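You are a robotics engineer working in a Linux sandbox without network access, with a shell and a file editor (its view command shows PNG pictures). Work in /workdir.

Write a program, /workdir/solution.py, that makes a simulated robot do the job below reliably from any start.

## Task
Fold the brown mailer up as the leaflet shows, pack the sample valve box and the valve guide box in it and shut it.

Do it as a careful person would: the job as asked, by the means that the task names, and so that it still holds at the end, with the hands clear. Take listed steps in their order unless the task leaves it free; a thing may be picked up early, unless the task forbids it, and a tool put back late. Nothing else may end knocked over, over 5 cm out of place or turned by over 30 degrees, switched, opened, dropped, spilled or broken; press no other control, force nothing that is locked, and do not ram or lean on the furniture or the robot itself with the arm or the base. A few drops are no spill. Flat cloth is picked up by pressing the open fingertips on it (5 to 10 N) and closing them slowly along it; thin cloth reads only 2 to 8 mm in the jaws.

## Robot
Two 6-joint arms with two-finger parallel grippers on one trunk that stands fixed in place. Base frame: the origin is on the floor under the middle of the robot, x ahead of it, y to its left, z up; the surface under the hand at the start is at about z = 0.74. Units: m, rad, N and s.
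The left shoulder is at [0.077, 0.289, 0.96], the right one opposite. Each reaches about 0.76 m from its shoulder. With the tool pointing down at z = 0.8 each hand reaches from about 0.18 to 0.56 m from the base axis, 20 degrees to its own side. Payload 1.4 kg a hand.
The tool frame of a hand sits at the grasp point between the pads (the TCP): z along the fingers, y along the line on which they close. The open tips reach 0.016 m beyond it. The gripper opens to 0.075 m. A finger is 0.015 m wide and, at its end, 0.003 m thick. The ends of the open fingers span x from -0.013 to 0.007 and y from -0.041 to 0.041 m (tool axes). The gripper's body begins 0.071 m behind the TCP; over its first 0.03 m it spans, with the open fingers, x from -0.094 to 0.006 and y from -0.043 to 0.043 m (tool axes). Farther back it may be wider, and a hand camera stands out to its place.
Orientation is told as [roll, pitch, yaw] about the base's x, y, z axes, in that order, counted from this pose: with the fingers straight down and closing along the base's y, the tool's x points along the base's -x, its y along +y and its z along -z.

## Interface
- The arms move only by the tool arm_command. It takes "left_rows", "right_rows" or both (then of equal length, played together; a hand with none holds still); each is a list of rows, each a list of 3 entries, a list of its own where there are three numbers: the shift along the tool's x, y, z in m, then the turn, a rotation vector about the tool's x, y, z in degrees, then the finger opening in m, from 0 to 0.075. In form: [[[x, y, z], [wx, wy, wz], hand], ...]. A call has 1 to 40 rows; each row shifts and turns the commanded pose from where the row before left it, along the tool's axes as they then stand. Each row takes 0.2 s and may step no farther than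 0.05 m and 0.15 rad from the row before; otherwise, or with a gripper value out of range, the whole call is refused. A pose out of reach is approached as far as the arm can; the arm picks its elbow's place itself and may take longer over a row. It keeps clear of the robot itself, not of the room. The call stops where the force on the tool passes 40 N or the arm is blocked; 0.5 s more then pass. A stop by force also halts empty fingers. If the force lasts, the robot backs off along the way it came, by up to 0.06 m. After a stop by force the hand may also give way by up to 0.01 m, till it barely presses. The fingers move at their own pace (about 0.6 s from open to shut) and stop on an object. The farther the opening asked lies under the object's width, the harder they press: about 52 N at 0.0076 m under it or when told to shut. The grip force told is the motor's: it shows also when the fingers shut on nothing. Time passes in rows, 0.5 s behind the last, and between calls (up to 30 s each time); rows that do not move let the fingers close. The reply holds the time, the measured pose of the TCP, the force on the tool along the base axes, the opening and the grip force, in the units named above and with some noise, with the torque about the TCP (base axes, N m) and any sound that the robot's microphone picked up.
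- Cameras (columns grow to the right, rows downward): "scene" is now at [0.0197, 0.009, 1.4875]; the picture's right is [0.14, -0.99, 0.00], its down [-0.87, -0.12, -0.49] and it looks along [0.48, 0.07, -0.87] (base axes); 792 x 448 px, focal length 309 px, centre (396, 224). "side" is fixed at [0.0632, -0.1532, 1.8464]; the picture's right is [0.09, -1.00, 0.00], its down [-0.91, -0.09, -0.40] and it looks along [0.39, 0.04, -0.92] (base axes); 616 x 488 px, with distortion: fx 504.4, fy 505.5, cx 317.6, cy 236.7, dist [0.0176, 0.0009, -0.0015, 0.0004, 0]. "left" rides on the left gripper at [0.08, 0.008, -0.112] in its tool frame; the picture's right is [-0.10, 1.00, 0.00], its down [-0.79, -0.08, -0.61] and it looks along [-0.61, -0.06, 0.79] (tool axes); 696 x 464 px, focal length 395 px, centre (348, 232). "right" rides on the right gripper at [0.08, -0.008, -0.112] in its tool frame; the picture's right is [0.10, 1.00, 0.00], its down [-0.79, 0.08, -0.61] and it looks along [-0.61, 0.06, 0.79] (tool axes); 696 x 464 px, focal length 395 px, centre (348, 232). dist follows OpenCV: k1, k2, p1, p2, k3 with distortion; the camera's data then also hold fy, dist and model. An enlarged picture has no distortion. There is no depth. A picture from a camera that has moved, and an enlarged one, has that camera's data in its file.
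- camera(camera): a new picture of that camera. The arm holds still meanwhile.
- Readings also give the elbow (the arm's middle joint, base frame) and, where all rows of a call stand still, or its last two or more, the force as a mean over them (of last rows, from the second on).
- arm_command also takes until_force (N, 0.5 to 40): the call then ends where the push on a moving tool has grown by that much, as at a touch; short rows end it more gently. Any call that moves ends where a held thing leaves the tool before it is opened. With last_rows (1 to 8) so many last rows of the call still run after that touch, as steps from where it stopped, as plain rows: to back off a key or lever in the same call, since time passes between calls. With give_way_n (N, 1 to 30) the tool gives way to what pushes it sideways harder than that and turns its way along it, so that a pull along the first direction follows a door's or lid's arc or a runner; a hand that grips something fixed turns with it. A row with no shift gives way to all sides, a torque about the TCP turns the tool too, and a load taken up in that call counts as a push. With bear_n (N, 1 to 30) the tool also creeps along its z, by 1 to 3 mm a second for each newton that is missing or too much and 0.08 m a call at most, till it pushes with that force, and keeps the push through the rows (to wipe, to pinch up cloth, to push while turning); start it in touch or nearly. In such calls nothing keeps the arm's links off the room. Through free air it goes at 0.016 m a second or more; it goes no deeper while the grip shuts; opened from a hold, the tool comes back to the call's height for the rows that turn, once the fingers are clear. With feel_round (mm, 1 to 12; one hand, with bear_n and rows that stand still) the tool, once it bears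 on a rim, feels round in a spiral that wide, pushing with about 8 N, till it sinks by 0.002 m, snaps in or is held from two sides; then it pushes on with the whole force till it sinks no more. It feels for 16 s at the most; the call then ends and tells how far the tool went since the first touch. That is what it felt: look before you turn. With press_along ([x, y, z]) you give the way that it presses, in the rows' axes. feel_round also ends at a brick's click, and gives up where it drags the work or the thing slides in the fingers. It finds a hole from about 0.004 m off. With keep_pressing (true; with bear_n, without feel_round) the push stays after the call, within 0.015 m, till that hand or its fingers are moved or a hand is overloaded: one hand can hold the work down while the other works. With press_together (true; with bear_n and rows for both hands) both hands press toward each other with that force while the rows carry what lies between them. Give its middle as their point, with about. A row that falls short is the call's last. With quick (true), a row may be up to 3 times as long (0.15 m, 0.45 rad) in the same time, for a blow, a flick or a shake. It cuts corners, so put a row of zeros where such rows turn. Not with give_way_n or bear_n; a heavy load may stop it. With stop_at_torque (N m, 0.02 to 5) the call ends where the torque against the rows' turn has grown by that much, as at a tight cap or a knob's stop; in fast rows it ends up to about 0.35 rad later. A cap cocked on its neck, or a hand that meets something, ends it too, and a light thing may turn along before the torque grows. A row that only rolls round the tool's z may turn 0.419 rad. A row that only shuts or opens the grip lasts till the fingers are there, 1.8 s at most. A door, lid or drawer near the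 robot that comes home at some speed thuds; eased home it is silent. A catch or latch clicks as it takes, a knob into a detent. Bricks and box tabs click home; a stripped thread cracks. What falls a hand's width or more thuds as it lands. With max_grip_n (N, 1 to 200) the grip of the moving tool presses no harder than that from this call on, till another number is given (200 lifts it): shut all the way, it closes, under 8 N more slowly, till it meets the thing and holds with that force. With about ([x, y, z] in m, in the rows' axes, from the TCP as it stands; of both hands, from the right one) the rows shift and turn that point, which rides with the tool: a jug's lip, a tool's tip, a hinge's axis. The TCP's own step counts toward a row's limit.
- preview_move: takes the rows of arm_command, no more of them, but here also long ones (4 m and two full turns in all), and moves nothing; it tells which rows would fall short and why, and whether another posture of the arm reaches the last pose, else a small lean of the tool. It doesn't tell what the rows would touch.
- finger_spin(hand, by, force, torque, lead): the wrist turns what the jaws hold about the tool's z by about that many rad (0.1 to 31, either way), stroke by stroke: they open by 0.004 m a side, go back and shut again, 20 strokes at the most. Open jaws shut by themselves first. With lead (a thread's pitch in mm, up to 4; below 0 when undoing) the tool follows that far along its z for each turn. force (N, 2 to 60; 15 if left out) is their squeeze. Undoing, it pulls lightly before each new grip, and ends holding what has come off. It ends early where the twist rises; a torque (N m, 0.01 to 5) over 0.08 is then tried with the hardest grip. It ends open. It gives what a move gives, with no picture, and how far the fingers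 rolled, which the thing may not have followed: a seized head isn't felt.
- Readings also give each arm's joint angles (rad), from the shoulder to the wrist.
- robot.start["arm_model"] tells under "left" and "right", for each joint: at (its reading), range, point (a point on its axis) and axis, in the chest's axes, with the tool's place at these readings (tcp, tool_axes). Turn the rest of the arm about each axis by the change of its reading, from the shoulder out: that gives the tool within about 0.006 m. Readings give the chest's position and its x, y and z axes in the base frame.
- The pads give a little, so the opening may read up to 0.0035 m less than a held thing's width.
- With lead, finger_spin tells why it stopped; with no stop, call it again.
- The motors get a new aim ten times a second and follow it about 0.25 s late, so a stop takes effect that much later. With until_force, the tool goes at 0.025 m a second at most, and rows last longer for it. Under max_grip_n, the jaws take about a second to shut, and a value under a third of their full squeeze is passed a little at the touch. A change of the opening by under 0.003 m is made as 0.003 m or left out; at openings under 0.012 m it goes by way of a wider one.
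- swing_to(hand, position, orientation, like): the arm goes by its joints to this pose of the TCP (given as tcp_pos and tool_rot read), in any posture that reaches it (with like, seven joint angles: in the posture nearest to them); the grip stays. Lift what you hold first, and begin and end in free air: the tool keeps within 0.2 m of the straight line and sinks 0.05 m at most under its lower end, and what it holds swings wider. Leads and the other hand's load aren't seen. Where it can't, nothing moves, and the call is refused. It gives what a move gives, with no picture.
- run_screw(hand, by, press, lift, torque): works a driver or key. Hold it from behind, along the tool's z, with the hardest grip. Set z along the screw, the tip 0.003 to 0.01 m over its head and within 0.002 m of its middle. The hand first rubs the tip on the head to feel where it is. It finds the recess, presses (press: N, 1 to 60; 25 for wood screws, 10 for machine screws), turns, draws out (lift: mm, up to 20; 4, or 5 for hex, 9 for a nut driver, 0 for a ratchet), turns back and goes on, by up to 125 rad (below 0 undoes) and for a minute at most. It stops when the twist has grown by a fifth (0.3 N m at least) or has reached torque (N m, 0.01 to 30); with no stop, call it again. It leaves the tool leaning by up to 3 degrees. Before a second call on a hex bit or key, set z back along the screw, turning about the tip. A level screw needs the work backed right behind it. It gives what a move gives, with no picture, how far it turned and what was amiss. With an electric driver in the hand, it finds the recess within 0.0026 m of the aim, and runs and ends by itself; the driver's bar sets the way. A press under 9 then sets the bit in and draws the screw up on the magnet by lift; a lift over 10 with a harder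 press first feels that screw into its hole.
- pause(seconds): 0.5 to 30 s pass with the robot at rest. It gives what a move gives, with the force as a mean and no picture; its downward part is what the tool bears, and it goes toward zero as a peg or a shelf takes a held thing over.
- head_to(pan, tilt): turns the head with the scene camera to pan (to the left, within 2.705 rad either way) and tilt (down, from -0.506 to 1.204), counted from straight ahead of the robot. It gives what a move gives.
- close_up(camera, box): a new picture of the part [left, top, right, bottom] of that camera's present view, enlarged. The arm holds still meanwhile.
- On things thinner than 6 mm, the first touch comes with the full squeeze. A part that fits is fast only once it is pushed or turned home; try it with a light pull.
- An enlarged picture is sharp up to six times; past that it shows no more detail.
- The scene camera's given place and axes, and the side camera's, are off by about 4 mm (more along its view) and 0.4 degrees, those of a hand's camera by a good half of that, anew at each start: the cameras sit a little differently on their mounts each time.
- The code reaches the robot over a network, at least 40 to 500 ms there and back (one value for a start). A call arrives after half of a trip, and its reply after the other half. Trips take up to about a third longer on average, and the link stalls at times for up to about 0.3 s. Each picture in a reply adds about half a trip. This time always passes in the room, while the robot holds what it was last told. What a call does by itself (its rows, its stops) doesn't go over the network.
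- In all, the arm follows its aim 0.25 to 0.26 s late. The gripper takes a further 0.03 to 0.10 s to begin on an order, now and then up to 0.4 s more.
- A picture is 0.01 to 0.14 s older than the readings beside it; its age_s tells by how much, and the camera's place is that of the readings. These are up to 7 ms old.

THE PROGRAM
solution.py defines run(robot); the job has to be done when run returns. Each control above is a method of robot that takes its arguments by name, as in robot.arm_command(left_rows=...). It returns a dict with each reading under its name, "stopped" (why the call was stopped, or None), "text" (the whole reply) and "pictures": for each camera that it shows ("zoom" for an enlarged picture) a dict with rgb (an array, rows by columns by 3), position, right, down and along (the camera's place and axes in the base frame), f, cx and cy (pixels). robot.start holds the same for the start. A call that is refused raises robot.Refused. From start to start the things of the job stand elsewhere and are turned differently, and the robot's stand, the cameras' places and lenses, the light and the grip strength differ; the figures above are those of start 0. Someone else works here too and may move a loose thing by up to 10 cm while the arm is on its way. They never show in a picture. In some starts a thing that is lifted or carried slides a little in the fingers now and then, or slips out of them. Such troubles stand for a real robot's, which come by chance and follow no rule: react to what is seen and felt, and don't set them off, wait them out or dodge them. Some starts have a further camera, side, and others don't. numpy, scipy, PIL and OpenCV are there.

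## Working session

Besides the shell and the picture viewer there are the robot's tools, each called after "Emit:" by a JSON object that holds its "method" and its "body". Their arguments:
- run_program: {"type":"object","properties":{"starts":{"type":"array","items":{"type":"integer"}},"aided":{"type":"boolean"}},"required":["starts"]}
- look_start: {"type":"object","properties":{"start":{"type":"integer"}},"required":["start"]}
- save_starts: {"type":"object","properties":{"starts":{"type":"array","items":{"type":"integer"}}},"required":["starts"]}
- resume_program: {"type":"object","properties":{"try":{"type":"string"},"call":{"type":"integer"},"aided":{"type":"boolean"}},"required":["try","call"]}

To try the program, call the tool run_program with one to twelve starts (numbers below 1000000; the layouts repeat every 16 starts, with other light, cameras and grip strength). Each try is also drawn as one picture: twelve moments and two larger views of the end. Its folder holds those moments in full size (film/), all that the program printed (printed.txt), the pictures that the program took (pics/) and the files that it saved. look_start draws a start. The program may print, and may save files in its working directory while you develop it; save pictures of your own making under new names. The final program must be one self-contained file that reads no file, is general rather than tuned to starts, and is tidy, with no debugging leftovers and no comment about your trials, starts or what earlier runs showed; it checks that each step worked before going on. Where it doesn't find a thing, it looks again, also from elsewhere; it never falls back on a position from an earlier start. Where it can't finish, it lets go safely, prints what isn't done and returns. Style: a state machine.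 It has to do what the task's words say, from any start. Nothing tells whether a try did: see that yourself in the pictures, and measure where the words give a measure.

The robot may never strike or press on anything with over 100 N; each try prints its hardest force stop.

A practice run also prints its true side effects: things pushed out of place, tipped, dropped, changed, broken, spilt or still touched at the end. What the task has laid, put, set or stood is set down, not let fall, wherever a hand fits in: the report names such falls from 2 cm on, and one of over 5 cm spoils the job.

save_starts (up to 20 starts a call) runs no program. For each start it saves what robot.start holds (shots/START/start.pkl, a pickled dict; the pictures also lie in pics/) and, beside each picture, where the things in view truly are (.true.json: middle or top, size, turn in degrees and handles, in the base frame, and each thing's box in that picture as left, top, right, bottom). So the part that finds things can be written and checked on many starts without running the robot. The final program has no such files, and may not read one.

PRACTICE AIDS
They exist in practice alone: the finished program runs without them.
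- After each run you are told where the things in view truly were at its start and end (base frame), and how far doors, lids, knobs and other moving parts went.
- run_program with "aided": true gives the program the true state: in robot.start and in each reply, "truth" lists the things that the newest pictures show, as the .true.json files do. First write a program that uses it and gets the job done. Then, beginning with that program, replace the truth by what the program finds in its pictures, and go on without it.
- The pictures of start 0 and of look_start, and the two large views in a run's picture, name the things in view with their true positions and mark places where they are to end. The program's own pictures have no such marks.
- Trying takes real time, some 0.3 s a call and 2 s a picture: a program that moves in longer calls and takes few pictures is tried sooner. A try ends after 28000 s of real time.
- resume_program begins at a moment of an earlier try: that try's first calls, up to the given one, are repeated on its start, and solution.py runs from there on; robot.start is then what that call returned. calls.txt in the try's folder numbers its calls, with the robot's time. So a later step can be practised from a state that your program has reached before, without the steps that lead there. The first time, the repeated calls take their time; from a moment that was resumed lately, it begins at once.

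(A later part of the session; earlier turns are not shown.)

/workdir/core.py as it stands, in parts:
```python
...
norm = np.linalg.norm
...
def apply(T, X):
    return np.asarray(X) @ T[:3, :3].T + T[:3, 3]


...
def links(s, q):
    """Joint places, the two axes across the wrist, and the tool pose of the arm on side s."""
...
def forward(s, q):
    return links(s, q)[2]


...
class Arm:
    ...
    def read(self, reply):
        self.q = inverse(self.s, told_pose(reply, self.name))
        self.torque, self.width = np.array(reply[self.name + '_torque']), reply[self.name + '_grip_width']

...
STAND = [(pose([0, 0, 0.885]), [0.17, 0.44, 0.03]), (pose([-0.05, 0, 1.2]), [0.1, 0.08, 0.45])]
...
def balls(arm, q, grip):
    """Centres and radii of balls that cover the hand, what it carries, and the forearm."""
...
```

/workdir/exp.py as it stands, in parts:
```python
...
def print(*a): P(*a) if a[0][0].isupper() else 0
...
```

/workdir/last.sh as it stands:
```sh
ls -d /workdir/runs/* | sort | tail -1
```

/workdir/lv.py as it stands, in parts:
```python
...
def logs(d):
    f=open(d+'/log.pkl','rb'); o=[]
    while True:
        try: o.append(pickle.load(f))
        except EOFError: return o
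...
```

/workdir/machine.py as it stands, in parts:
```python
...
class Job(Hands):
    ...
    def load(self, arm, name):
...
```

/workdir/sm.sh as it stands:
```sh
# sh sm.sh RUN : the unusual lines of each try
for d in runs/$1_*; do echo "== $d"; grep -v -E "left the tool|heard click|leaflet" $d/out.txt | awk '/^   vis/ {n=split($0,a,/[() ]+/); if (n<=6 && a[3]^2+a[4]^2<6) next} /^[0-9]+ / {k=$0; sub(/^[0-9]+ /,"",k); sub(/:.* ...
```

Emit:
{"method": "run_program", "body": {"starts": [203,204,205,206], "aided": true}}

```text
start 203: the program ran to its end; ended at 1224 s after 547 calls; force stops 0; side effects: none; picture: runs/062_start203/film.png
truly, at the start (base frame, m): brown mailer middle [0.387, 0.043, 0.741], turned -86.0 degrees; sample valve box middle [0.586, 0.235, 0.757], turned 29.0 degrees; brown mailer inside top [0.391, 0.043, 0.743], turned -86.0 degrees; valve guide box middle [0.466, -0.313, 0.75], turned 67.0 degrees; brown mailer right front ear middle [0.309, -0.078, 0.741], turned to -0.0 degrees (shut 90.0, open 0.0); brown mailer right wall top middle [0.399, -0.117, 0.741], turned to 0.0 degrees (shut 90.0, open 0.0); brown mailer right outer wall middle [0.396, -0.082, 0.741], turned to -0.0 degrees (shut 90.0, open 0.0); brown mailer right inner wall middle [0.401, -0.151, 0.741], turned to 0.0 degrees (shut 90.0, open 0.0); brown mailer front wall middle [0.3, 0.036, 0.741], turned to 0.0 degrees (shut 90.0, open 0.0); brown mailer right back ear middle [0.482, -0.066, 0.741], turned to 0.0 degrees (shut 90.0, open 0.0); brown mailer back wall middle [0.475, 0.049, 0.741], turned to -0.0 degrees (shut 90.0, open 0.0); brown mailer right lid wing middle [0.569, -0.05, 0.741], turned to 0.0 degrees (shut 90.0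, open 0.0); brown mailer left front ear middle [0.293, 0.151, 0.741], turned to -0.0 degrees (shut 90.0, open 0.0); brown mailer left outer wall middle [0.379, 0.167, 0.741], turned to -0.0 degrees (shut 90.0, open 0.0); brown mailer lid middle [0.561, 0.055, 0.741], turned to -0.0 degrees (shut 90.0, open 0.0); brown mailer left inner wall middle [0.374, 0.236, 0.741], turned to 0.0 degrees (shut 90.0, open 0.0)
truly, at the end (base frame, m): brown mailer middle [0.367, 0.019, 0.741], turned -92.0 degrees; sample valve box middle [0.346, 0.021, 0.76], turned -92.0 degrees; brown mailer inside top [0.371, 0.019, 0.743], turned -92.0 degrees; valve guide box middle [0.394, -0.003, 0.753], turned 86.0 degrees; brown mailer left wall top middle [0.37, 0.11, 0.805], turned to 89.2 degrees (shut 90.0, open 0.0); brown mailer left front ear middle [0.338, 0.111, 0.772], turned to 89.5 degrees (shut 90.0, open 0.0); brown mailer left outer wall middle [0.37, 0.113, 0.773], turned to 89.6 degrees (shut 90.0, open 0.0)
truly, parts that move: brown mailer right front ear turns from 90 (shut) to 0 (open) degrees: -0 at the start, -14.6 to 147.4 on the way, 89.5 at the end; brown mailer right wall top turns from 90 (shut) to 0 (open) degrees: 0 at the start, -0.2 to 89.2 on the way, 88.7 at the end; brown mailer right outer wall turns from 90 (shut) to 0 (open) degrees: -0 at the start, -0 to 90.4 on the way, 89.6 at the end; brown mailer right inner wall turns from 90 (shut) to 0 (open) degrees: 0 at the start, 0 to 103.3 on the way, 90.6 at the end; brown mailer front wall turns from 90 (shut) to 0 (open) degrees: 0 at the start, 0 to 142 on the way, 89.2 at the end; brown mailer right back ear turns from 90 (shut) to 0 (open) degrees: 0 at the start, -16.1 to 147.4 on the way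, 89.5 at the end; brown mailer back wall turns from 90 (shut) to 0 (open) degrees: -0 at the start, -0 to 143.6 on the way, 91.2 at the end; brown mailer right lid wing turns from 90 (shut) to 0 (open) degrees: 0 at the start, 0 to 167.4 on the way, 100 at the end

start 204: the program ran to its end; ended at 1229 s after 550 calls; force stops 0; side effects: none; picture: runs/062_start204/film.png
truly, at the start (base frame, m): brown mailer middle [0.342, 0.071, 0.741], turned -81.0 degrees; sample valve box middle [0.601, 0.302, 0.757], turned 163.0 degrees; brown mailer inside top [0.346, 0.071, 0.743], turned -81.0 degrees; valve guide box middle [0.408, -0.299, 0.75], turned -175.0 degrees; brown mailer right wall top middle [0.367, -0.087, 0.741], turned to 0.0 degrees (shut 90.0, open 0.0); brown mailer right outer wall middle [0.361, -0.053, 0.741], turned to -0.0 degrees (shut 90.0, open 0.0); brown mailer right inner wall middle [0.372, -0.121, 0.741], turned to 0.0 degrees (shut 90.0, open 0.0); brown mailer right front ear middle [0.274, -0.056, 0.741], turned to -0.0 degrees (shut 90.0, open 0.0); brown mailer right back ear middle [0.445, -0.029, 0.741], turned to 0.0 degrees (shut 90.0, open 0.0); brown mailer front wall middle [0.255, 0.057, 0.741], turned to 0.0 degrees (shut 90.0, open 0.0); brown mailer back wall middle [0.429, 0.084, 0.741], turned to -0.0 degrees (shut 90.0, open 0.0); brown mailer right lid wing middle [0.531, -0.006, 0.741], turned to 0.0 degrees (shut 90.0, open 0.0); brown mailer lid middle [0.514, 0.098, 0.741], turned to -0.0 degrees (shut 90.0, open 0.0); brown mailer left front ear middle [0.238, 0.171, 0.741], turned to -0.0 degrees (shut 90.0, open 0.0); brown mailer left outer wall middle [0.322, 0.194, 0.741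], turned to -0.0 degrees (shut 90.0, open 0.0); brown mailer left inner wall middle [0.311, 0.262, 0.741], turned to 0.0 degrees (shut 90.0, open 0.0)
truly, at the end (base frame, m): brown mailer middle [0.371, 0.004, 0.741], turned -88.0 degrees; sample valve box middle [0.35, 0.004, 0.76], turned 91.0 degrees; brown mailer inside top [0.375, 0.004, 0.743], turned -88.0 degrees; valve guide box middle [0.399, -0.018, 0.753], turned -91.0 degrees
truly, parts that move: brown mailer right wall top turns from 90 (shut) to 0 (open) degrees: 0 at the start, -0.3 to 90.9 on the way, 90.1 at the end; brown mailer right outer wall turns from 90 (shut) to 0 (open) degrees: -0 at the start, -0 to 90.4 on the way, 89.6 at the end; brown mailer right inner wall turns from 90 (shut) to 0 (open) degrees: 0 at the start, 0 to 109 on the way, 89.3 at the end; brown mailer right front ear turns from 90 (shut) to 0 (open) degrees: -0 at the start, -20.2 to 151.6 on the way, 89.5 at the end; brown mailer right back ear turns from 90 (shut) to 0 (open) degrees: 0 at the start, -21.6 to 145.3 on the way, 89.5 at the end; brown mailer front wall turns from 90 (shut) to 0 (open) degrees: 0 at the start, 0 to 143.7 on the way, 89.2 at the end; brown mailer back wall turns from 90 (shut) to 0 (open) degrees: -0 at the start, -0 to 145.6 on the way, 91.2 at the end; brown mailer right lid wing turns from 90 (shut) to 0 (open) degrees: 0 at the start, 0 to 163.3 on the way, 97.5 at the end

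start 205: the program ran to its end; ended at 1206 s after 548 calls; force stops 0; side effects: none; picture: runs/062_start205/film.png
truly, at the start (base frame, m): brown mailer middle [0.356, -0.043, 0.741], turned -91.0 degrees; sample valve box middle [0.353, 0.221, 0.757], turned -167.0 degrees; brown mailer inside top [0.36, -0.043, 0.743], turned -91.0 degrees; valve guide box middle [0.416, -0.375, 0.75], turned 103.0 degrees; brown mailer left outer wall middle [0.357, 0.082, 0.741], turned to -0.0 degrees (shut 90.0, open 0.0); brown mailer left wall top middle [0.357, 0.117, 0.741], turned to 0.0 degrees (shut 90.0, open 0.0); brown mailer left front ear middle [0.27, 0.073, 0.741], turned to -0.0 degrees (shut 90.0, open 0.0); brown mailer left inner wall middle [0.358, 0.151, 0.741], turned to 0.0 degrees (shut 90.0, open 0.0); brown mailer left back ear middle [0.444, 0.071, 0.741], turned to 0.0 degrees (shut 90.0, open 0.0); brown mailer front wall middle [0.268, -0.042, 0.741], turned to 0.0 degrees (shut 90.0, open 0.0); brown mailer back wall middle [0.444, -0.044, 0.741], turned to -0.0 degrees (shut 90.0, open 0.0); brown mailer left lid wing middle [0.532, 0.061, 0.741], turned to 0.0 degrees (shut 90.0, open 0.0); brown mailer lid middle [0.53, -0.045, 0.741], turned to -0.0 degrees (shut 90.0, open 0.0); brown mailer right front ear middle [0.268, -0.157, 0.741], turned to -0.0 degrees (shut 90.0, open 0.0); brown mailer right outer wall middle [0.354, -0.168, 0.741], turned to -0.0 degrees (shut 90.0, open 0.0); brown mailer right back ear middle [0.441, -0.159, 0.741], turned to 0.0 degrees (shut 90.0, open 0.0)
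truly, at the end (base frame, m): brown mailer middle [0.35, 0.02, 0.741], turned -88.0 degrees; sample valve box middle [0.331, 0.016, 0.76], turned 91.0 degrees; brown mailer inside top [0.354, 0.02, 0.743], turned -88.0 degrees; valve guide box middle [0.38, -0.002, 0.753], turned -89.0 degrees; brown mailer left wall top middle [0.347, 0.11, 0.805], turned to 82.1 degrees (shut 90.0, open 0.0); leaflet middle [0.698, -0.425, 0.873], turned -94.0 degrees
truly, parts that move: brown mailer left outer wall turns from 90 (shut) to 0 (open) degrees: -0 at the start, -0 to 90.4 on the way, 89.6 at the end; brown mailer left wall top turns from 90 (shut) to 0 (open) degrees: 0 at the start, 0 to 85.6 on the way, 82.1 at the end; brown mailer left front ear turns from 90 (shut) to 0 (open) degrees: -0 at the start, -21.1 to 156.7 on the way, 89.5 at the end; brown mailer left inner wall turns from 90 (shut) to 0 (open) degrees: 0 at the start, 0 to 105.8 on the way, 97.2 at the end; brown mailer left back ear turns from 90 (shut) to 0 (open) degrees: 0 at the start, -21.1 to 145.7 on the way, 89.5 at the end; brown mailer front wall turns from 90 (shut) to 0 (open) degrees: 0 at the start, 0 to 144 on the way, 89.2 at the end; brown mailer back wall turns from 90 (shut) to 0 (open) degrees: -0 at the start, -0 to 145.4 on the way, 91.2 at the end; brown mailer left lid wing turns from 90 (shut) to 0 (open) degrees: 0 at the start, -2.3 to 156.4 on the way, 93.4 at the end

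start 206: the program ran to its end; ended at 1249 s after 534 calls; force stops 0; side effects: none; picture: runs/062_start206/film.png
truly, at the start (base frame, m): brown mailer middle [0.502, -0.074, 0.741], turned 41.0 degrees; sample valve box middle [0.352, 0.293, 0.757], turned -154.0 degrees; brown mailer inside top [0.5, -0.071, 0.743], turned 41.0 degrees; valve guide box middle [0.436, -0.313, 0.75], turned -121.0 degrees; brown mailer left inner wall middle [0.356, -0.201, 0.741], turned to 0.0 degrees (shut 90.0, open 0.0); brown mailer left wall top middle [0.382, -0.179, 0.741], turned to 0.0 degrees (shut 90.0, open 0.0); brown mailer left outer wall middle [0.408, -0.156, 0.741], turned to -0.0 degrees (shut 90.0, open 0.0); brown mailer left lid wing middle [0.308, -0.011, 0.741], turned to 0.0 degrees (shut 90.0, open 0.0); brown mailer tuck flap middle [0.334, 0.12, 0.741], turned to -0.0 degrees (shut 90.0, open 0.0); brown mailer left back ear middle [0.359, -0.084, 0.741], turned to 0.0 degrees (shut 90.0, open 0.0); brown mailer lid middle [0.388, 0.058, 0.741], turned to -0.0 degrees (shut 90.0, open 0.0); brown mailer left front ear middle [0.472, -0.215, 0.741], turned to -0.0 degrees (shut 90.0, open 0.0); brown mailer back wall middle [0.445, -0.007, 0.741], turned to -0.0 degrees (shut 90.0, open 0.0); brown mailer right lid wing middle [0.468, 0.127, 0.741], turned to 0.0 degrees (shut 90.0, open 0.0); brown mailer front wall middle [0.56, -0.14, 0.741], turned to 0.0 degrees (shut 90.0, open 0.0); brown mailer right back ear middle [0.533, 0.067, 0.741], turned to 0.0 degrees (shut 90.0, open 0.0)
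truly, at the end (base frame, m): brown mailer middle [0.369, 0.011, 0.741], turned -90.0 degrees; sample valve box middle [0.347, 0.009, 0.76], turned 91.0 degrees; brown mailer inside top [0.373, 0.011, 0.743], turned -90.0 degrees; valve guide box middle [0.396, -0.011, 0.753], turned -91.0 degrees; leaflet middle [0.668, -0.444, 0.873], turned -102.0 degrees; brown mailer left wall top middle [0.369, 0.101, 0.805], turned to 90.0 degrees (shut 90.0, open 0.0)
truly, parts that move: brown mailer left inner wall turns from 90 (shut) to 0 (open) degrees: 0 at the start, 0 to 101.2 on the way, 89.4 at the end; brown mailer left wall top turns from 90 (shut) to 0 (open) degrees: 0 at the start, 0 to 91 on the way, 90 at the end; brown mailer left outer wall turns from 90 (shut) to 0 (open) degrees: -0 at the start, -0 to 90.4 on the way, 89.6 at the end; brown mailer left lid wing turns from 90 (shut) to 0 (open) degrees: 0 at the start, 0 to 156 on the way, 93.2 at the end; brown mailer tuck flap turns from 90 (shut) to 0 (open) degrees: -0 at the start, -0.1 to 128.8 on the way, 88.4 at the end; brown mailer left back ear turns from 90 (shut) to 0 (open) degrees: 0 at the start, -20.1 to 150.8 on the way, 89.5 at the end; brown mailer lid turns from 90 (shut) to 0 (open) degrees: -0 at the start, -2.9 to 91.2 on the way, 91.2 at the end; brown mailer left front ear turns from 90 (shut) to 0 (open) degrees: -0 at the start, -19.8 to 149.7 on the way, 89.5 at the end
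```

```bash
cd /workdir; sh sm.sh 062
```

```text
== runs/062_start203
102 bring the mailer within reac:  (341 28 -5) t215
114 bring the mailer within reac:  (346 23 -2) t244
202 crease the front wall: F=20 (349 35 -2) t413
   vis (0 0 -0.1) rFE=-8 lFE=-8
   vis (0 -0 -0.4) rFE=-8 lFE=-8
   vis (2 -1 -0.1) rFE=-8 rBE=-5 lFE=-8 lBE=-5
   vis (0 -0 0.4) rFE=-8 rBE=-5 lFE=-8 lBE=-5
   vis (0 0 0.3) lFE=-8 lBE=-5
   box sample (-1 6 6.7) at [0.353 0.017 0.76 ]
   vis (-0 -3 0.6) L=7
   lid L=97 T=90 L=91 T=88 M(367 19 0)-92/0
520 shut the lid: L=91 T=88 (358 20 -92) t1223
The mailer is folded, packed and shut.
== runs/062_start204
  BROKE 79 the valve guide box is no longer where it was seen park<carry<take_box
73 put the valve guide box asid:  (338 69 -81) t132
84 put the valve guide box asid:  (338 69 -81) t164
120 bring the mailer within reac:  (330 28 -6) t229
132 bring the mailer within reac:  (340 23 -3) t258
   box valve  (0 3 0.9) at [ 0.401 -0.02   0.753]
   box sample (1 -10 -170.6) at [0.357 0.004 0.76 ]
   lid L=96 T=75 L=91 T=88 M(371 4 0)-88/0
521 shut the lid: L=91 T=88 (366 3 -88) t1228
The mailer is folded, packed and shut.
== runs/062_start205
65 put the sample valve box asi:  (356 -50 -91) t129
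120 bring the mailer within reac:  (347 24 -3) t224
  BROKE 388 a move was cut short: row 2 (row 2: the arm would meet the robot's body; short by 0.01 m and 0.035 rad) fold_side<latch<move<follow
  BROKE 393 a move was cut short: row 36 (row 36: joint 4 at its end (1 is at the shoulder); short by 0.02 m and 0.035 rad) look<go_home<travel<follow
   vis (-0 1 -0.6) lT=8 lI=-7
360 roll the left side wall home: lO=90 lT=82 lFE=90 lI=97 lBE=90 (347 135 -97) t860
   vis (-1 1 -0.7) lT=8 lI=-7
   vis (-1 2 -0.6) lT=8 lI=-7
   vis (-1 2 -0.7) lT=8 lI=-7
   vis (0 1 -0.5) lT=8 lI=-7
   box sample (1 -9 -170.5) at [0.344 0.014 0.76 ]
   vis (-0 2 -0.6) lT=8 lI=-7
   vis (-1 1 -0.6) lT=8 lI=-7
   vis (-1 1 -0.6) lT=8 lI=-7
   vis (-1 -2 -0.5) lT=8 lI=-7
   lid L=94 T=89 L=91 T=88 M(350 20 0)-88/0
522 shut the lid: L=91 T=88 (348 13 -89) t1205
The mailer is folded, packed and shut.
== runs/062_start206
   box sample (5 2 -0.5) at [0.352 0.293 0.757]
103 bring the mailer within reac:  (362 3 6) t223
116 bring the mailer within reac:  (355 12 3) t253
   vis (-1 -3 -0.0) 
   box sample (2 -9 -171.0) at [0.357 0.005 0.76 ]
   vis (-0 -4 -0.1) 
   lid L=96 T=90 L=91 T=88 M(369 11 0)-90/0
507 shut the lid: T=88 L=91 (356 13 -90) t1248
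The mailer is folded, packed and shut.
```

```bash
cd /workdir; python3 lv.py 062_205 376 396 lO,lT,lI l | cut -c1-200; cat L.py; python3 - <<'F'
exec(open('/workdir/lv.py').read().split("if __name__")[0])
import glob
for s in (203,204,205,206):
    f=sorted(glob.glob('runs/062_start%d/st_*.pkl'%s),key=lambda x:int(x.split('_')[-1][:-4]))[-1]
    n,known,d,arms=pickle.load(open(f,'rb'))
    for k in arms: print(s,k,np.round(arms[k]['errors'][:12],3))
F
```

```text
376 raise_s L(-208,-31,2) e0,-1,0 F-2,1,-1 w0.0/43 lO=6 lT=3 lI=3 M 0,0,0 
377 raise_s L(-208,-31,2) e0,-1,0 F-2,1,0 w0.0/43 lO=6 lT=4 lI=3 M 0,0,0 
378 raise_s L(-97,-30,114) e0,-3,-1 F0,1,-1 w0.0/43 lO=84 lT=7 lI=6 M 0,0,0 
379 raise_s L(-52,-9,74) e-4,-13,-10 F-1,-3,3 w0.0/43 lO=90 lT=75 lI=12 M 0,0,0 
380 raise_s L(-77,-6,77) e-1,-10,-7 F-1,0,1 w55.7/0 lO=84 lT=81 lI=9 M 0,0,0 
381 roll_si L(-78,3,49) e-4,-11,-8 F2,-1,3 w51.0/0 lO=84 lT=69 lI=57 M 0,0,0 
382 roll_si L(-85,14,28) e0,-10,0 F0,0,1 w14.6/9 lO=90 lT=71 lI=101 M 1,2,-1 
383 roll_si L(-88,14,26) e-3,-10,-1 F2,-8,9 w14.3/7 lO=90 lT=71 lI=102 M 1,3,-1 
384 latch L(-86,24,25) e3,-4,-3 F0,0,1 w17.4/0 lO=89 lT=74 lI=97 M 1,3,-1 
385 latch L(-85,25,17) e3,-3,1 F-1,-3,13 w17.4/3 lO=89 lT=75 lI=97 M 1,3,-1 
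386 latch L(-86,24,16) e2,-4,-1 F0,-4,19 w15.7/23 lO=90 lT=72 lI=100 M 1,3,-1 
387 latch L(-90,24,16) e-1,-4,-1 F3,-2,10 w9.2/8 lO=90 lT=74 lI=106 M 1,3,0 
388 latch L(-90,18,10) e-1,-10,-6 F4,-2,18 w9.2/9 lO=90 lT=81 lI=99 M 1,3,0 
389 withdra L(-87,17,9) e3,-1,-1 F7,-1,17 w20.7/0 lO=90 lT=85 lI=94 M 1,3,0 
390 withdra L(-111,-18,26) e-20,-33,-52 F4,3,-5 w21.6/2 lO=90 lT=86 lI=95 M -15,-13,6 ^3
391 withdra L(-133,-27,26) e-40,-42,-52 F1,1,0 w21.3/0 lO=90 lT=84 lI=95 M -39,-23,5 
392 withdra L(-134,-27,26) e-41,-41,-52 F1,1,0 w21.3/0 lO=90 lT=84 lI=96 M -40,-22,6 
from PIL import Image
import json,glob,time,sys
for _f in('final','dev','geo'): exec(open('/workdir/%s.py'%_f).read())
def loadpic(p):
    p=p.replace('.png',''); c=json.load(open(p+'.json')); c['rgb']=np.array(Image.open(p+'.png').convert('RGB')); return c
class R0: start={}; Refused=Exception
def ck(run,tag): return load(R0(),run,tag)
def over(c,v,M,ang):
    im=c['rgb'].copy(); l=paint(v,M,ang); e=(l!=np.roll(l,1,0))|(l!=np.roll(l,1,1)); im[e]=(255,0,255); return im
def cls(c,v):
    im=c['rgb']//4
    for m,col in((v.bench,(0,120,0)),(v.card,(200,160,100)),(v.white,(255,255,255)),(v.blue,(0,0,255)),(v.orange,(255,60,0))): im[m]=col
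    return im
203 left [ 0.001 -0.     0.007 -0.023  0.009 -0.046 -0.008 -0.003  0.    -0.001 -0.013 -0.   ]
203 right [-0.003  0.006 -0.012  0.011 -0.013 -0.053 -0.005  0.001 -0.002 -0.003 -0.013 -0.   ]
204 left [-0.    -0.002  0.003  0.04   0.009  0.023  0.007 -0.003 -0.003  0.003 -0.012  0.   ]
204 right [-0.001  0.01   0.008  0.011 -0.015 -0.009  0.004 -0.002 -0.    -0.005 -0.025 -0.   ]
205 left [ 0.01   0.006  0.005  0.056 -0.017 -0.024  0.02  -0.003 -0.002  0.004 -0.018 -0.   ]
205 right [-0.006  0.003  0.004 -0.022  0.013 -0.054 -0.004 -0.002  0.001 -0.003 -0.016 -0.   ]
206 left [-0.003 -0.008 -0.006  0.042  0.002 -0.009  0.001  0.001 -0.004  0.    -0.005  0.   ]
206 right [ 0.005  0.003  0.004  0.014  0.007 -0.089 -0.003  0.006 -0.002  0.    -0.018  0.   ]
```

```bash
cd /workdir; sed -n '/^def find_box/,/^def find_leaf/p;/^def fit_box/,/^def /p' vis.py | head -90; ls runs/062_start204/pics | tail -30 | tr '\n' ' '
```

```text
def find_box(view, name):
    """Where on the bench a box is likeliest to lie, and how sure that is."""
    size, shape = SIZES[name], np.zeros((36, 36), np.uint8)
    fill(shape, 17.5 + np.array(symmetric([(1, -1), (1, 1)])) * size[:2] / CELL / 2, 1)
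    colour = cv2.dilate(view.plan(view.blue if name == BLUE else view.orange, size[2] / 2), np.ones((13, 13)))
    T, score = match(view.plan(box_evidence(view, name), size[2] / 2) * (colour > 0.5), shape, 4, 10)
    return raised(T, size[2] / 2), score


def fit_box(view, name, B):
def fit_box(view, name, B):
    """Fit a box's outline to a picture, from its pose B. Gives the pose and the share of the outline that the box fills."""
    """Fit a box's outline to a picture, from its pose B. Gives the pose and the share of the outline that the box fills."""
    corners, evidence = CORNERS * SIZES[name], box_evidence(view, name)
    corners, evidence = CORNERS * SIZES[name], box_evidence(view, name)


    def outline(x):
    def outline(x):
        image = np.zeros(view.shape, np.uint8)
        image = np.zeros(view.shape, np.uint8)
        fill(image, cv2.convexHull(view.pixels(apply(raised(on_table(x), B[2, 3] - TABLE), corners)).astype(np.float32))[:, 0], 1)
        fill(image, cv2.convexHull(view.pixels(apply(raised(on_table(x), B[2, 3] - TABLE), corners)).astype(np.float32))[:, 0], 1)
        return evidence[image > 0]
        return evidence[image > 0]
    x = descend(lambda x: -outline(x).sum(), flat_of(B), [0.008, 0.008, 0.16], 6)[0]
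    x = descend(lambda x: -outline(x).sum(), flat_of(B), [0.008, 0.008, 0.16], 6)[0]
    return raised(on_table(x), B[2, 3] - TABLE), outline(x).sum() / max(1, len(outline(x)))
    return raised(on_table(x), B[2, 3] - TABLE), outline(x).sum() / max(1, len(outline(x)))




def find_leaflet(view):
def find_leaflet(view):
478_scene.json 478_scene.png 479_zoom.json 479_zoom.png 483_left.json 483_left.png 489_zoom.json 489_zoom.png 499_zoom.json 499_zoom.png 500_scene.json 500_scene.png 501_zoom.json 501_zoom.png 502_zoom.json 502_zoom.png 504_zoom.json 504_zoom.png 540_zoom.json 540_zoom.png 543_zoom.json 543_zoom.png 572_zoom.json 572_zoom.png 574_zoom.json 574_zoom.png 598_zoom.json 598_zoom.png 601_left.json 601_left.png 
```

```bash
cd /workdir; cat > t11.py <<'F'
exec(open('/workdir/lv.py').read().split("if __name__")[0])
import glob
def parts(s,q):
    p,R,T=links(s,q)
    return 'cam %s tcp %s wrist %s q %s'%(np.round(apply(T,[.09,0,-.12])*1e3),np.round(T[:3,3]*1e3),np.round(p[4]*1e3),np.round(q,2))
for e in logs('runs/062_start205'):
    if 384<=e['n']<=393:
        a,b=e['raw']['left'][:2]; print(e['n'],e['tag'][:8],'told',parts(1,a)); print('      read',parts(1,b))
print()
for d in sorted(glob.glob('runs/06[2]_*')+glob.glob('runs/059_*')):
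    for name,s in (('left',1),('right',-1)):
        best=(9,)
        for e in logs(d):
            a=e['raw'][name][0]
            if a is None: continue
            c=apply(forward(s,a),[.09,0,-.12])
            if abs(c[1])<0.3 and c[2]<0.95 and c[0]<best[0]: best=(round(c[0],3),np.round(c,3),e['n'],e['tag'][:14])
        print(d[5:],name,best)
F
python3 t11.py; grep -rh "meet the robot" runs/*/out.txt | cut -c1-170 | head -20
```

```text
384 latch told cam [226.  93. 796.] tcp [375.  96. 785.] wrist [279. 100. 927.] q [ 0.74  0.4   2.46 -0.43  2.09  0.59]
      read cam [225.  89. 800.] tcp [375.  91. 788.] wrist [280. 100. 931.] q [ 0.74  0.39  2.46 -0.42  2.06  0.6 ]
385 latch told cam [214. 102. 780.] tcp [362. 105. 760.] wrist [274. 104. 908.] q [ 0.74  0.47  2.48 -0.45  2.08  0.59]
      read cam [226.  88. 790.] tcp [375.  90. 779.] wrist [279.  99. 921.] q [ 0.74  0.43  2.47 -0.48  2.07  0.6 ]
386 latch told cam [201. 122. 774.] tcp [349. 131. 747.] wrist [269. 114. 899.] q [ 0.73  0.48  2.5  -0.38  2.12  0.58]
      read cam [225.  89. 790.] tcp [374.  91. 778.] wrist [279. 100. 920.] q [ 0.74  0.43  2.46 -0.47  2.07  0.6 ]
387 latch told cam [201. 122. 774.] tcp [349. 131. 747.] wrist [269. 114. 899.] q [ 0.73  0.48  2.5  -0.38  2.12  0.58]
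      read cam [224.  92. 789.] tcp [374.  94. 777.] wrist [278. 101. 920.] q [ 0.74  0.43  2.47 -0.47  2.08  0.6 ]
388 latch told cam [154. 157. 772.] tcp [291. 167. 711.] wrist [248. 132. 874.] q [ 0.73  0.54  2.54 -0.22  2.04  0.58]
      read cam [219.  93. 787.] tcp [368.  94. 771.] wrist [276. 101. 917.] q [ 0.74  0.44  2.47 -0.46  2.07  0.6 ]
389 withdraw told cam [220.  94. 788.] tcp [369.  95. 772.] wrist [277. 103. 917.] q [ 0.74  0.44  2.47 -0.46  2.06  0.6 ]
      read cam [219.  92. 788.] tcp [368.  91. 771.] wrist [277. 101. 917.] q [ 0.74  0.44  2.47 -0.46  2.05  0.6 ]
390 withdraw told cam [223.  94. 864.] tcp [373.  94. 849.] wrist [279. 103. 993.] q [ 0.73  0.16  2.4  -0.12  2.05  0.59]
      read cam [195. 113. 835.] tcp [337. 114. 786.] wrist [280. 104. 948.] q [0.73 0.32 2.37 0.01 1.99 0.6 ]
391 withdraw told cam [223.  94. 864.] tcp [373.  94. 849.] wrist [279. 103. 993.] q [ 0.73  0.16  2.4  -0.12  2.05  0.59]
      read cam [189. 127. 838.] tcp [329. 135. 785.] wrist [277. 109. 947.] q [0.72 0.32 2.37 0.09 2.04 0.59]
392 withdraw told cam [223.  94. 864.] tcp [373.  94. 849.] wrist [279. 103. 993.] q [ 0.73  0.16  2.4  -0.12  2.05  0.59]
      read cam [189. 127. 838.] tcp [329. 135. 785.] wrist [277. 109. 947.] q [0.72 0.32 2.37 0.09 2.04 0.58]
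393 travel told cam [ 192.  450. 1090.] tcp [260. 518. 975.] wrist [ 290.  537. 1143.] q [-0.8   0.21  1.61  1.27  1.6  -0.06]
      read cam [ 215.  476. 1112.] tcp [247. 547. 984.] wrist [ 335.  548. 1131.] q [-0.73  0.43  1.37  1.5   1.91 -0.09]

059_start0 left (np.float64(0.178), array([0.178, 0.14 , 0.768]), 404, 'latch')
059_start0 right (np.float64(0.169), array([ 0.169, -0.134,  0.767]), 370, 'latch')
059_start1 left (np.float64(0.176), array([0.176, 0.155, 0.773]), 383, 'latch')
059_start1 right (np.float64(0.185), array([ 0.185, -0.127,  0.765]), 336, 'latch')
059_start2 left (np.float64(0.164), array([0.164, 0.145, 0.769]), 373, 'latch')
059_start2 right (np.float64(0.166), array([ 0.166, -0.131,  0.772]), 337, 'latch')
059_start4 left (np.float64(0.174), array([0.174, 0.149, 0.77 ]), 403, 'latch')
059_start4 right (np.float64(0.168), array([ 0.168, -0.132,  0.766]), 365, 'latch')
059_start6 left (np.float64(0.189), array([0.189, 0.142, 0.767]), 393, 'latch')
059_start6 right (np.float64(0.187), array([ 0.187, -0.144,  0.767]), 361, 'latch')
059_start8 left (np.float64(0.165), array([0.165, 0.15 , 0.77 ]), 401, 'latch')
059_start8 right (np.float64(0.163), array([ 0.163, -0.135,  0.767]), 368, 'latch')
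062_start203 left (np.float64(0.164), array([0.164, 0.16 , 0.772]), 392, 'latch')
062_start203 right (np.float64(0.167), array([ 0.167, -0.127,  0.767]), 360, 'latch')
062_start204 left (np.float64(0.165), array([0.165, 0.152, 0.772]), 397, 'latch')
062_start204 right (np.float64(0.163), array([ 0.163, -0.132,  0.768]), 365, 'latch')
062_start205 left (np.float64(0.154), array([0.154, 0.157, 0.772]), 388, 'latch')
062_start205 right (np.float64(0.16), array([ 0.16 , -0.128,  0.768]), 353, 'latch')
062_start206 left (np.float64(0.17), array([0.17 , 0.148, 0.772]), 381, 'latch')
062_start206 right (np.float64(0.167), array([ 0.167, -0.127,  0.767]), 343, 'latch')
EXC Stuck a move was cut short: row 4 (row 4: the arm would meet the robot's body; short by 0.011 m and 0.0 rad) [('run', 463), ('move', 264), ('send', 242)]
EXC Stuck a move was cut short: row 2 (row 2: the arm would meet the robot's body; short by 0.007 m and 0.017 rad) [('run', 1040), ('move', 359), ('follow', 334)]
EXC Stuck a move was cut short: row 5 (row 5: the arm would meet the robot's body; short by 0.013 m and 0.0 rad) [('run', 1049), ('roll_side', 847), ('latch', 871), ('mov
EXC Stuck a move was cut short: row 1 (row 1: the arm would meet the robot's body; short by 0.026 m and 0.087 rad) [('run', 1052), ('move', 359), ('follow', 334)]
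  BROKE 388 a move was cut short: row 2 (row 2: the arm would meet the robot's body; short by 0.01 m and 0.035 rad) fold_side<latch<move<follow
```

```bash
cd /workdir; grep -n "box sample" -B3 -A3 runs/062_start204/out.txt | cut -c1-150; sed -n '/^def box_evidence/,/^def find_box/p' vis.py; python3 - <<'F'
import json,glob
for f in sorted(glob.glob('/workdir/runs/062_start204/pics/5*_zoom.json')): 
    c=json.load(open(f)); print(f[-14:],round(c['f']),c.get('cx'),c.get('cy'))
F
```

```text
37-   vis (0 0 -0.2) lBE=5
38-404 pack the valve guide box:  (374 1 -91) t956
39-   vis (0 0 0.2) lBE=5
40:   box sample (1 -10 -170.6) at [0.357 0.004 0.76 ]
41-   vis (0 1 0.0) lBE=5
42-428 pack the sample valve box:  (373 0 -92) t1008
43-   vis (0 1 0.2) lBE=5
def box_evidence(view, name):
    return 1.0 * (view.blue if name == BLUE else view.orange) + view.white - view.bench - (view.card & ~view.orange)


def find_box(view, name):
/501_zoom.json 1765 409.0 135.4
/502_zoom.json 1186 396.0 259.0
/504_zoom.json 1186 396.0 259.0
/540_zoom.json 1196 396.0 257.5
/543_zoom.json 1309 438.5 243.3
/572_zoom.json 1309 438.5 243.3
/574_zoom.json 1287 399.8 246.8
/598_zoom.json 1265 399.7 250.1
```

```bash
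cd /workdir; cat > t11.py <<'F'
exec(open('/workdir/lv.py').read().split("if __name__")[0])
import glob
class A0:
    errors=np.zeros(18); cargo=np.zeros((0,5))
    def __init__(s,k): s.s=k
    def stand(s,e): return np.eye(4)
def gaps(s,q):
    c,r=balls(A0(s),q,0.01); T,h=STAND[0]
    return norm(np.maximum(abs(c-T[:3,3])-h,0),axis=1)-r,c
for d in sorted(glob.glob('runs/06[2]_*')+glob.glob('runs/059_*')):
    for name,s in (('left',1),('right',-1)):
        best=(9,)
        for e in logs(d):
            a=e['raw'][name][0]
            if a is None or 'latch' not in e['tag']: continue
            g,c=gaps(s,a); k=g[:-1].argmin()
            if g[k]<best[0]: best=(round(g[k],3),k,np.round(c[k],3),'cam',np.round(c[13],3),'elbow',np.round(c[-1],3),e['n'],np.round(a,2))
        print(d[9:],name[0],*best)
F
python3 t11.py; tail -12 runs/062_start205/calls.txt >/dev/null; grep -n "robot's body" -r runs/0[3-5]*/out.txt | cut -c1-60
```

```text
start0 l 0.041 16 [0.257 0.129 0.94 ] cam [0.178 0.14  0.768] elbow [0.19  0.187 1.176] 404 [ 0.71  0.62  2.41 -0.18  1.98  0.53]
start0 r 0.034 16 [ 0.25  -0.126  0.94 ] cam [ 0.169 -0.134  0.767] elbow [ 0.186 -0.185  1.177] 370 [ 0.74  0.61  2.42 -0.18  1.99  0.59]
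start1 l 0.045 16 [0.262 0.141 0.939] cam [0.176 0.155 0.773] elbow [0.195 0.194 1.176] 383 [ 0.67  0.61  2.43 -0.17  1.93  0.48]
start1 r 0.057 16 [ 0.276 -0.109  0.931] cam [ 0.185 -0.127  0.765] elbow [ 0.202 -0.175  1.163] 336 [ 0.72  0.7   2.28 -0.05  1.98  0.56]
start2 l 0.028 16 [0.244 0.135 0.941] cam [0.164 0.145 0.769] elbow [0.184 0.189 1.18 ] 373 [ 0.73  0.59  2.47 -0.22  1.99  0.56]
start2 r 0.036 16 [ 0.251 -0.121  0.942] cam [ 0.166 -0.131  0.772] elbow [ 0.184 -0.184  1.177] 337 [ 0.75  0.6   2.4  -0.13  1.98  0.61]
start4 l 0.043 16 [0.26  0.137 0.938] cam [0.174 0.149 0.77 ] elbow [0.194 0.191 1.175] 403 [ 0.68  0.62  2.42 -0.16  1.96  0.53]
start4 r 0.043 16 [ 0.262 -0.118  0.932] cam [ 0.168 -0.132  0.766] elbow [ 0.196 -0.177  1.168] 365 [ 0.73  0.67  2.36 -0.08  1.97  0.6 ]
start6 l 0.057 16 [0.275 0.129 0.936] cam [0.189 0.142 0.767] elbow [0.201 0.188 1.17 ] 393 [ 0.67  0.65  2.35 -0.12  1.98  0.52]
start6 r 0.062 16 [ 0.281 -0.124  0.928] cam [ 0.187 -0.144  0.767] elbow [ 0.208 -0.182  1.162] 361 [ 0.67  0.7   2.31 -0.07  1.94  0.5 ]
start8 l 0.039 16 [0.256 0.142 0.936] cam [0.165 0.15  0.77 ] elbow [0.194 0.192 1.176] 401 [ 0.68  0.62  2.44 -0.15  1.95  0.58]
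start8 r 0.035 16 [ 0.253 -0.116  0.935] cam [ 0.163 -0.135  0.767] elbow [ 0.189 -0.176  1.171] 368 [ 0.76  0.65  2.38 -0.09  2.01  0.59]
start203 l 0.036 16 [0.253 0.149 0.937] cam [0.164 0.16  0.772] elbow [0.193 0.196 1.178] 392 [ 0.66  0.6   2.48 -0.19  1.93  0.52]
start203 r 0.038 16 [ 0.255 -0.118  0.937] cam [ 0.167 -0.127  0.767] elbow [ 0.189 -0.18   1.173] 360 [ 0.75  0.63  2.38 -0.11  2.    0.64]
start204 l 0.032 16 [0.248 0.136 0.941] cam [0.165 0.152 0.772] elbow [0.186 0.19  1.179] 397 [ 0.72  0.59  2.46 -0.2   1.96  0.5 ]
start204 r 0.033 16 [ 0.25  -0.119  0.938] cam [ 0.163 -0.132  0.768] elbow [ 0.186 -0.18   1.174] 365 [ 0.76  0.62  2.4  -0.13  2.    0.6 ]
start205 l 0.02 16 [0.233 0.146 0.946] cam [0.154 0.157 0.772] elbow [0.176 0.196 1.186] 388 [ 0.73  0.54  2.54 -0.22  2.04  0.58]
start205 r 0.034 16 [ 0.252 -0.116  0.935] cam [ 0.16  -0.128  0.768] elbow [ 0.189 -0.177  1.171] 353 [ 0.76  0.64  2.39 -0.1   1.97  0.63]
start206 l 0.038 16 [0.253 0.138 0.942] cam [0.17  0.148 0.772] elbow [0.188 0.193 1.179] 381 [ 0.7   0.59  2.45 -0.18  1.96  0.54]
start206 r 0.037 16 [ 0.254 -0.124  0.938] cam [ 0.167 -0.127  0.767] elbow [ 0.189 -0.183  1.174] 343 [ 0.74  0.62  2.4  -0.13  1.98  0.65]
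runs/039_start13/out.txt:7:EXC Stuck a move was cut short: r
runs/042_start13/out.txt:24:EXC Stuck a move was cut short: 
runs/043_start13/out.txt:18:EXC Stuck a move was cut short: 
```

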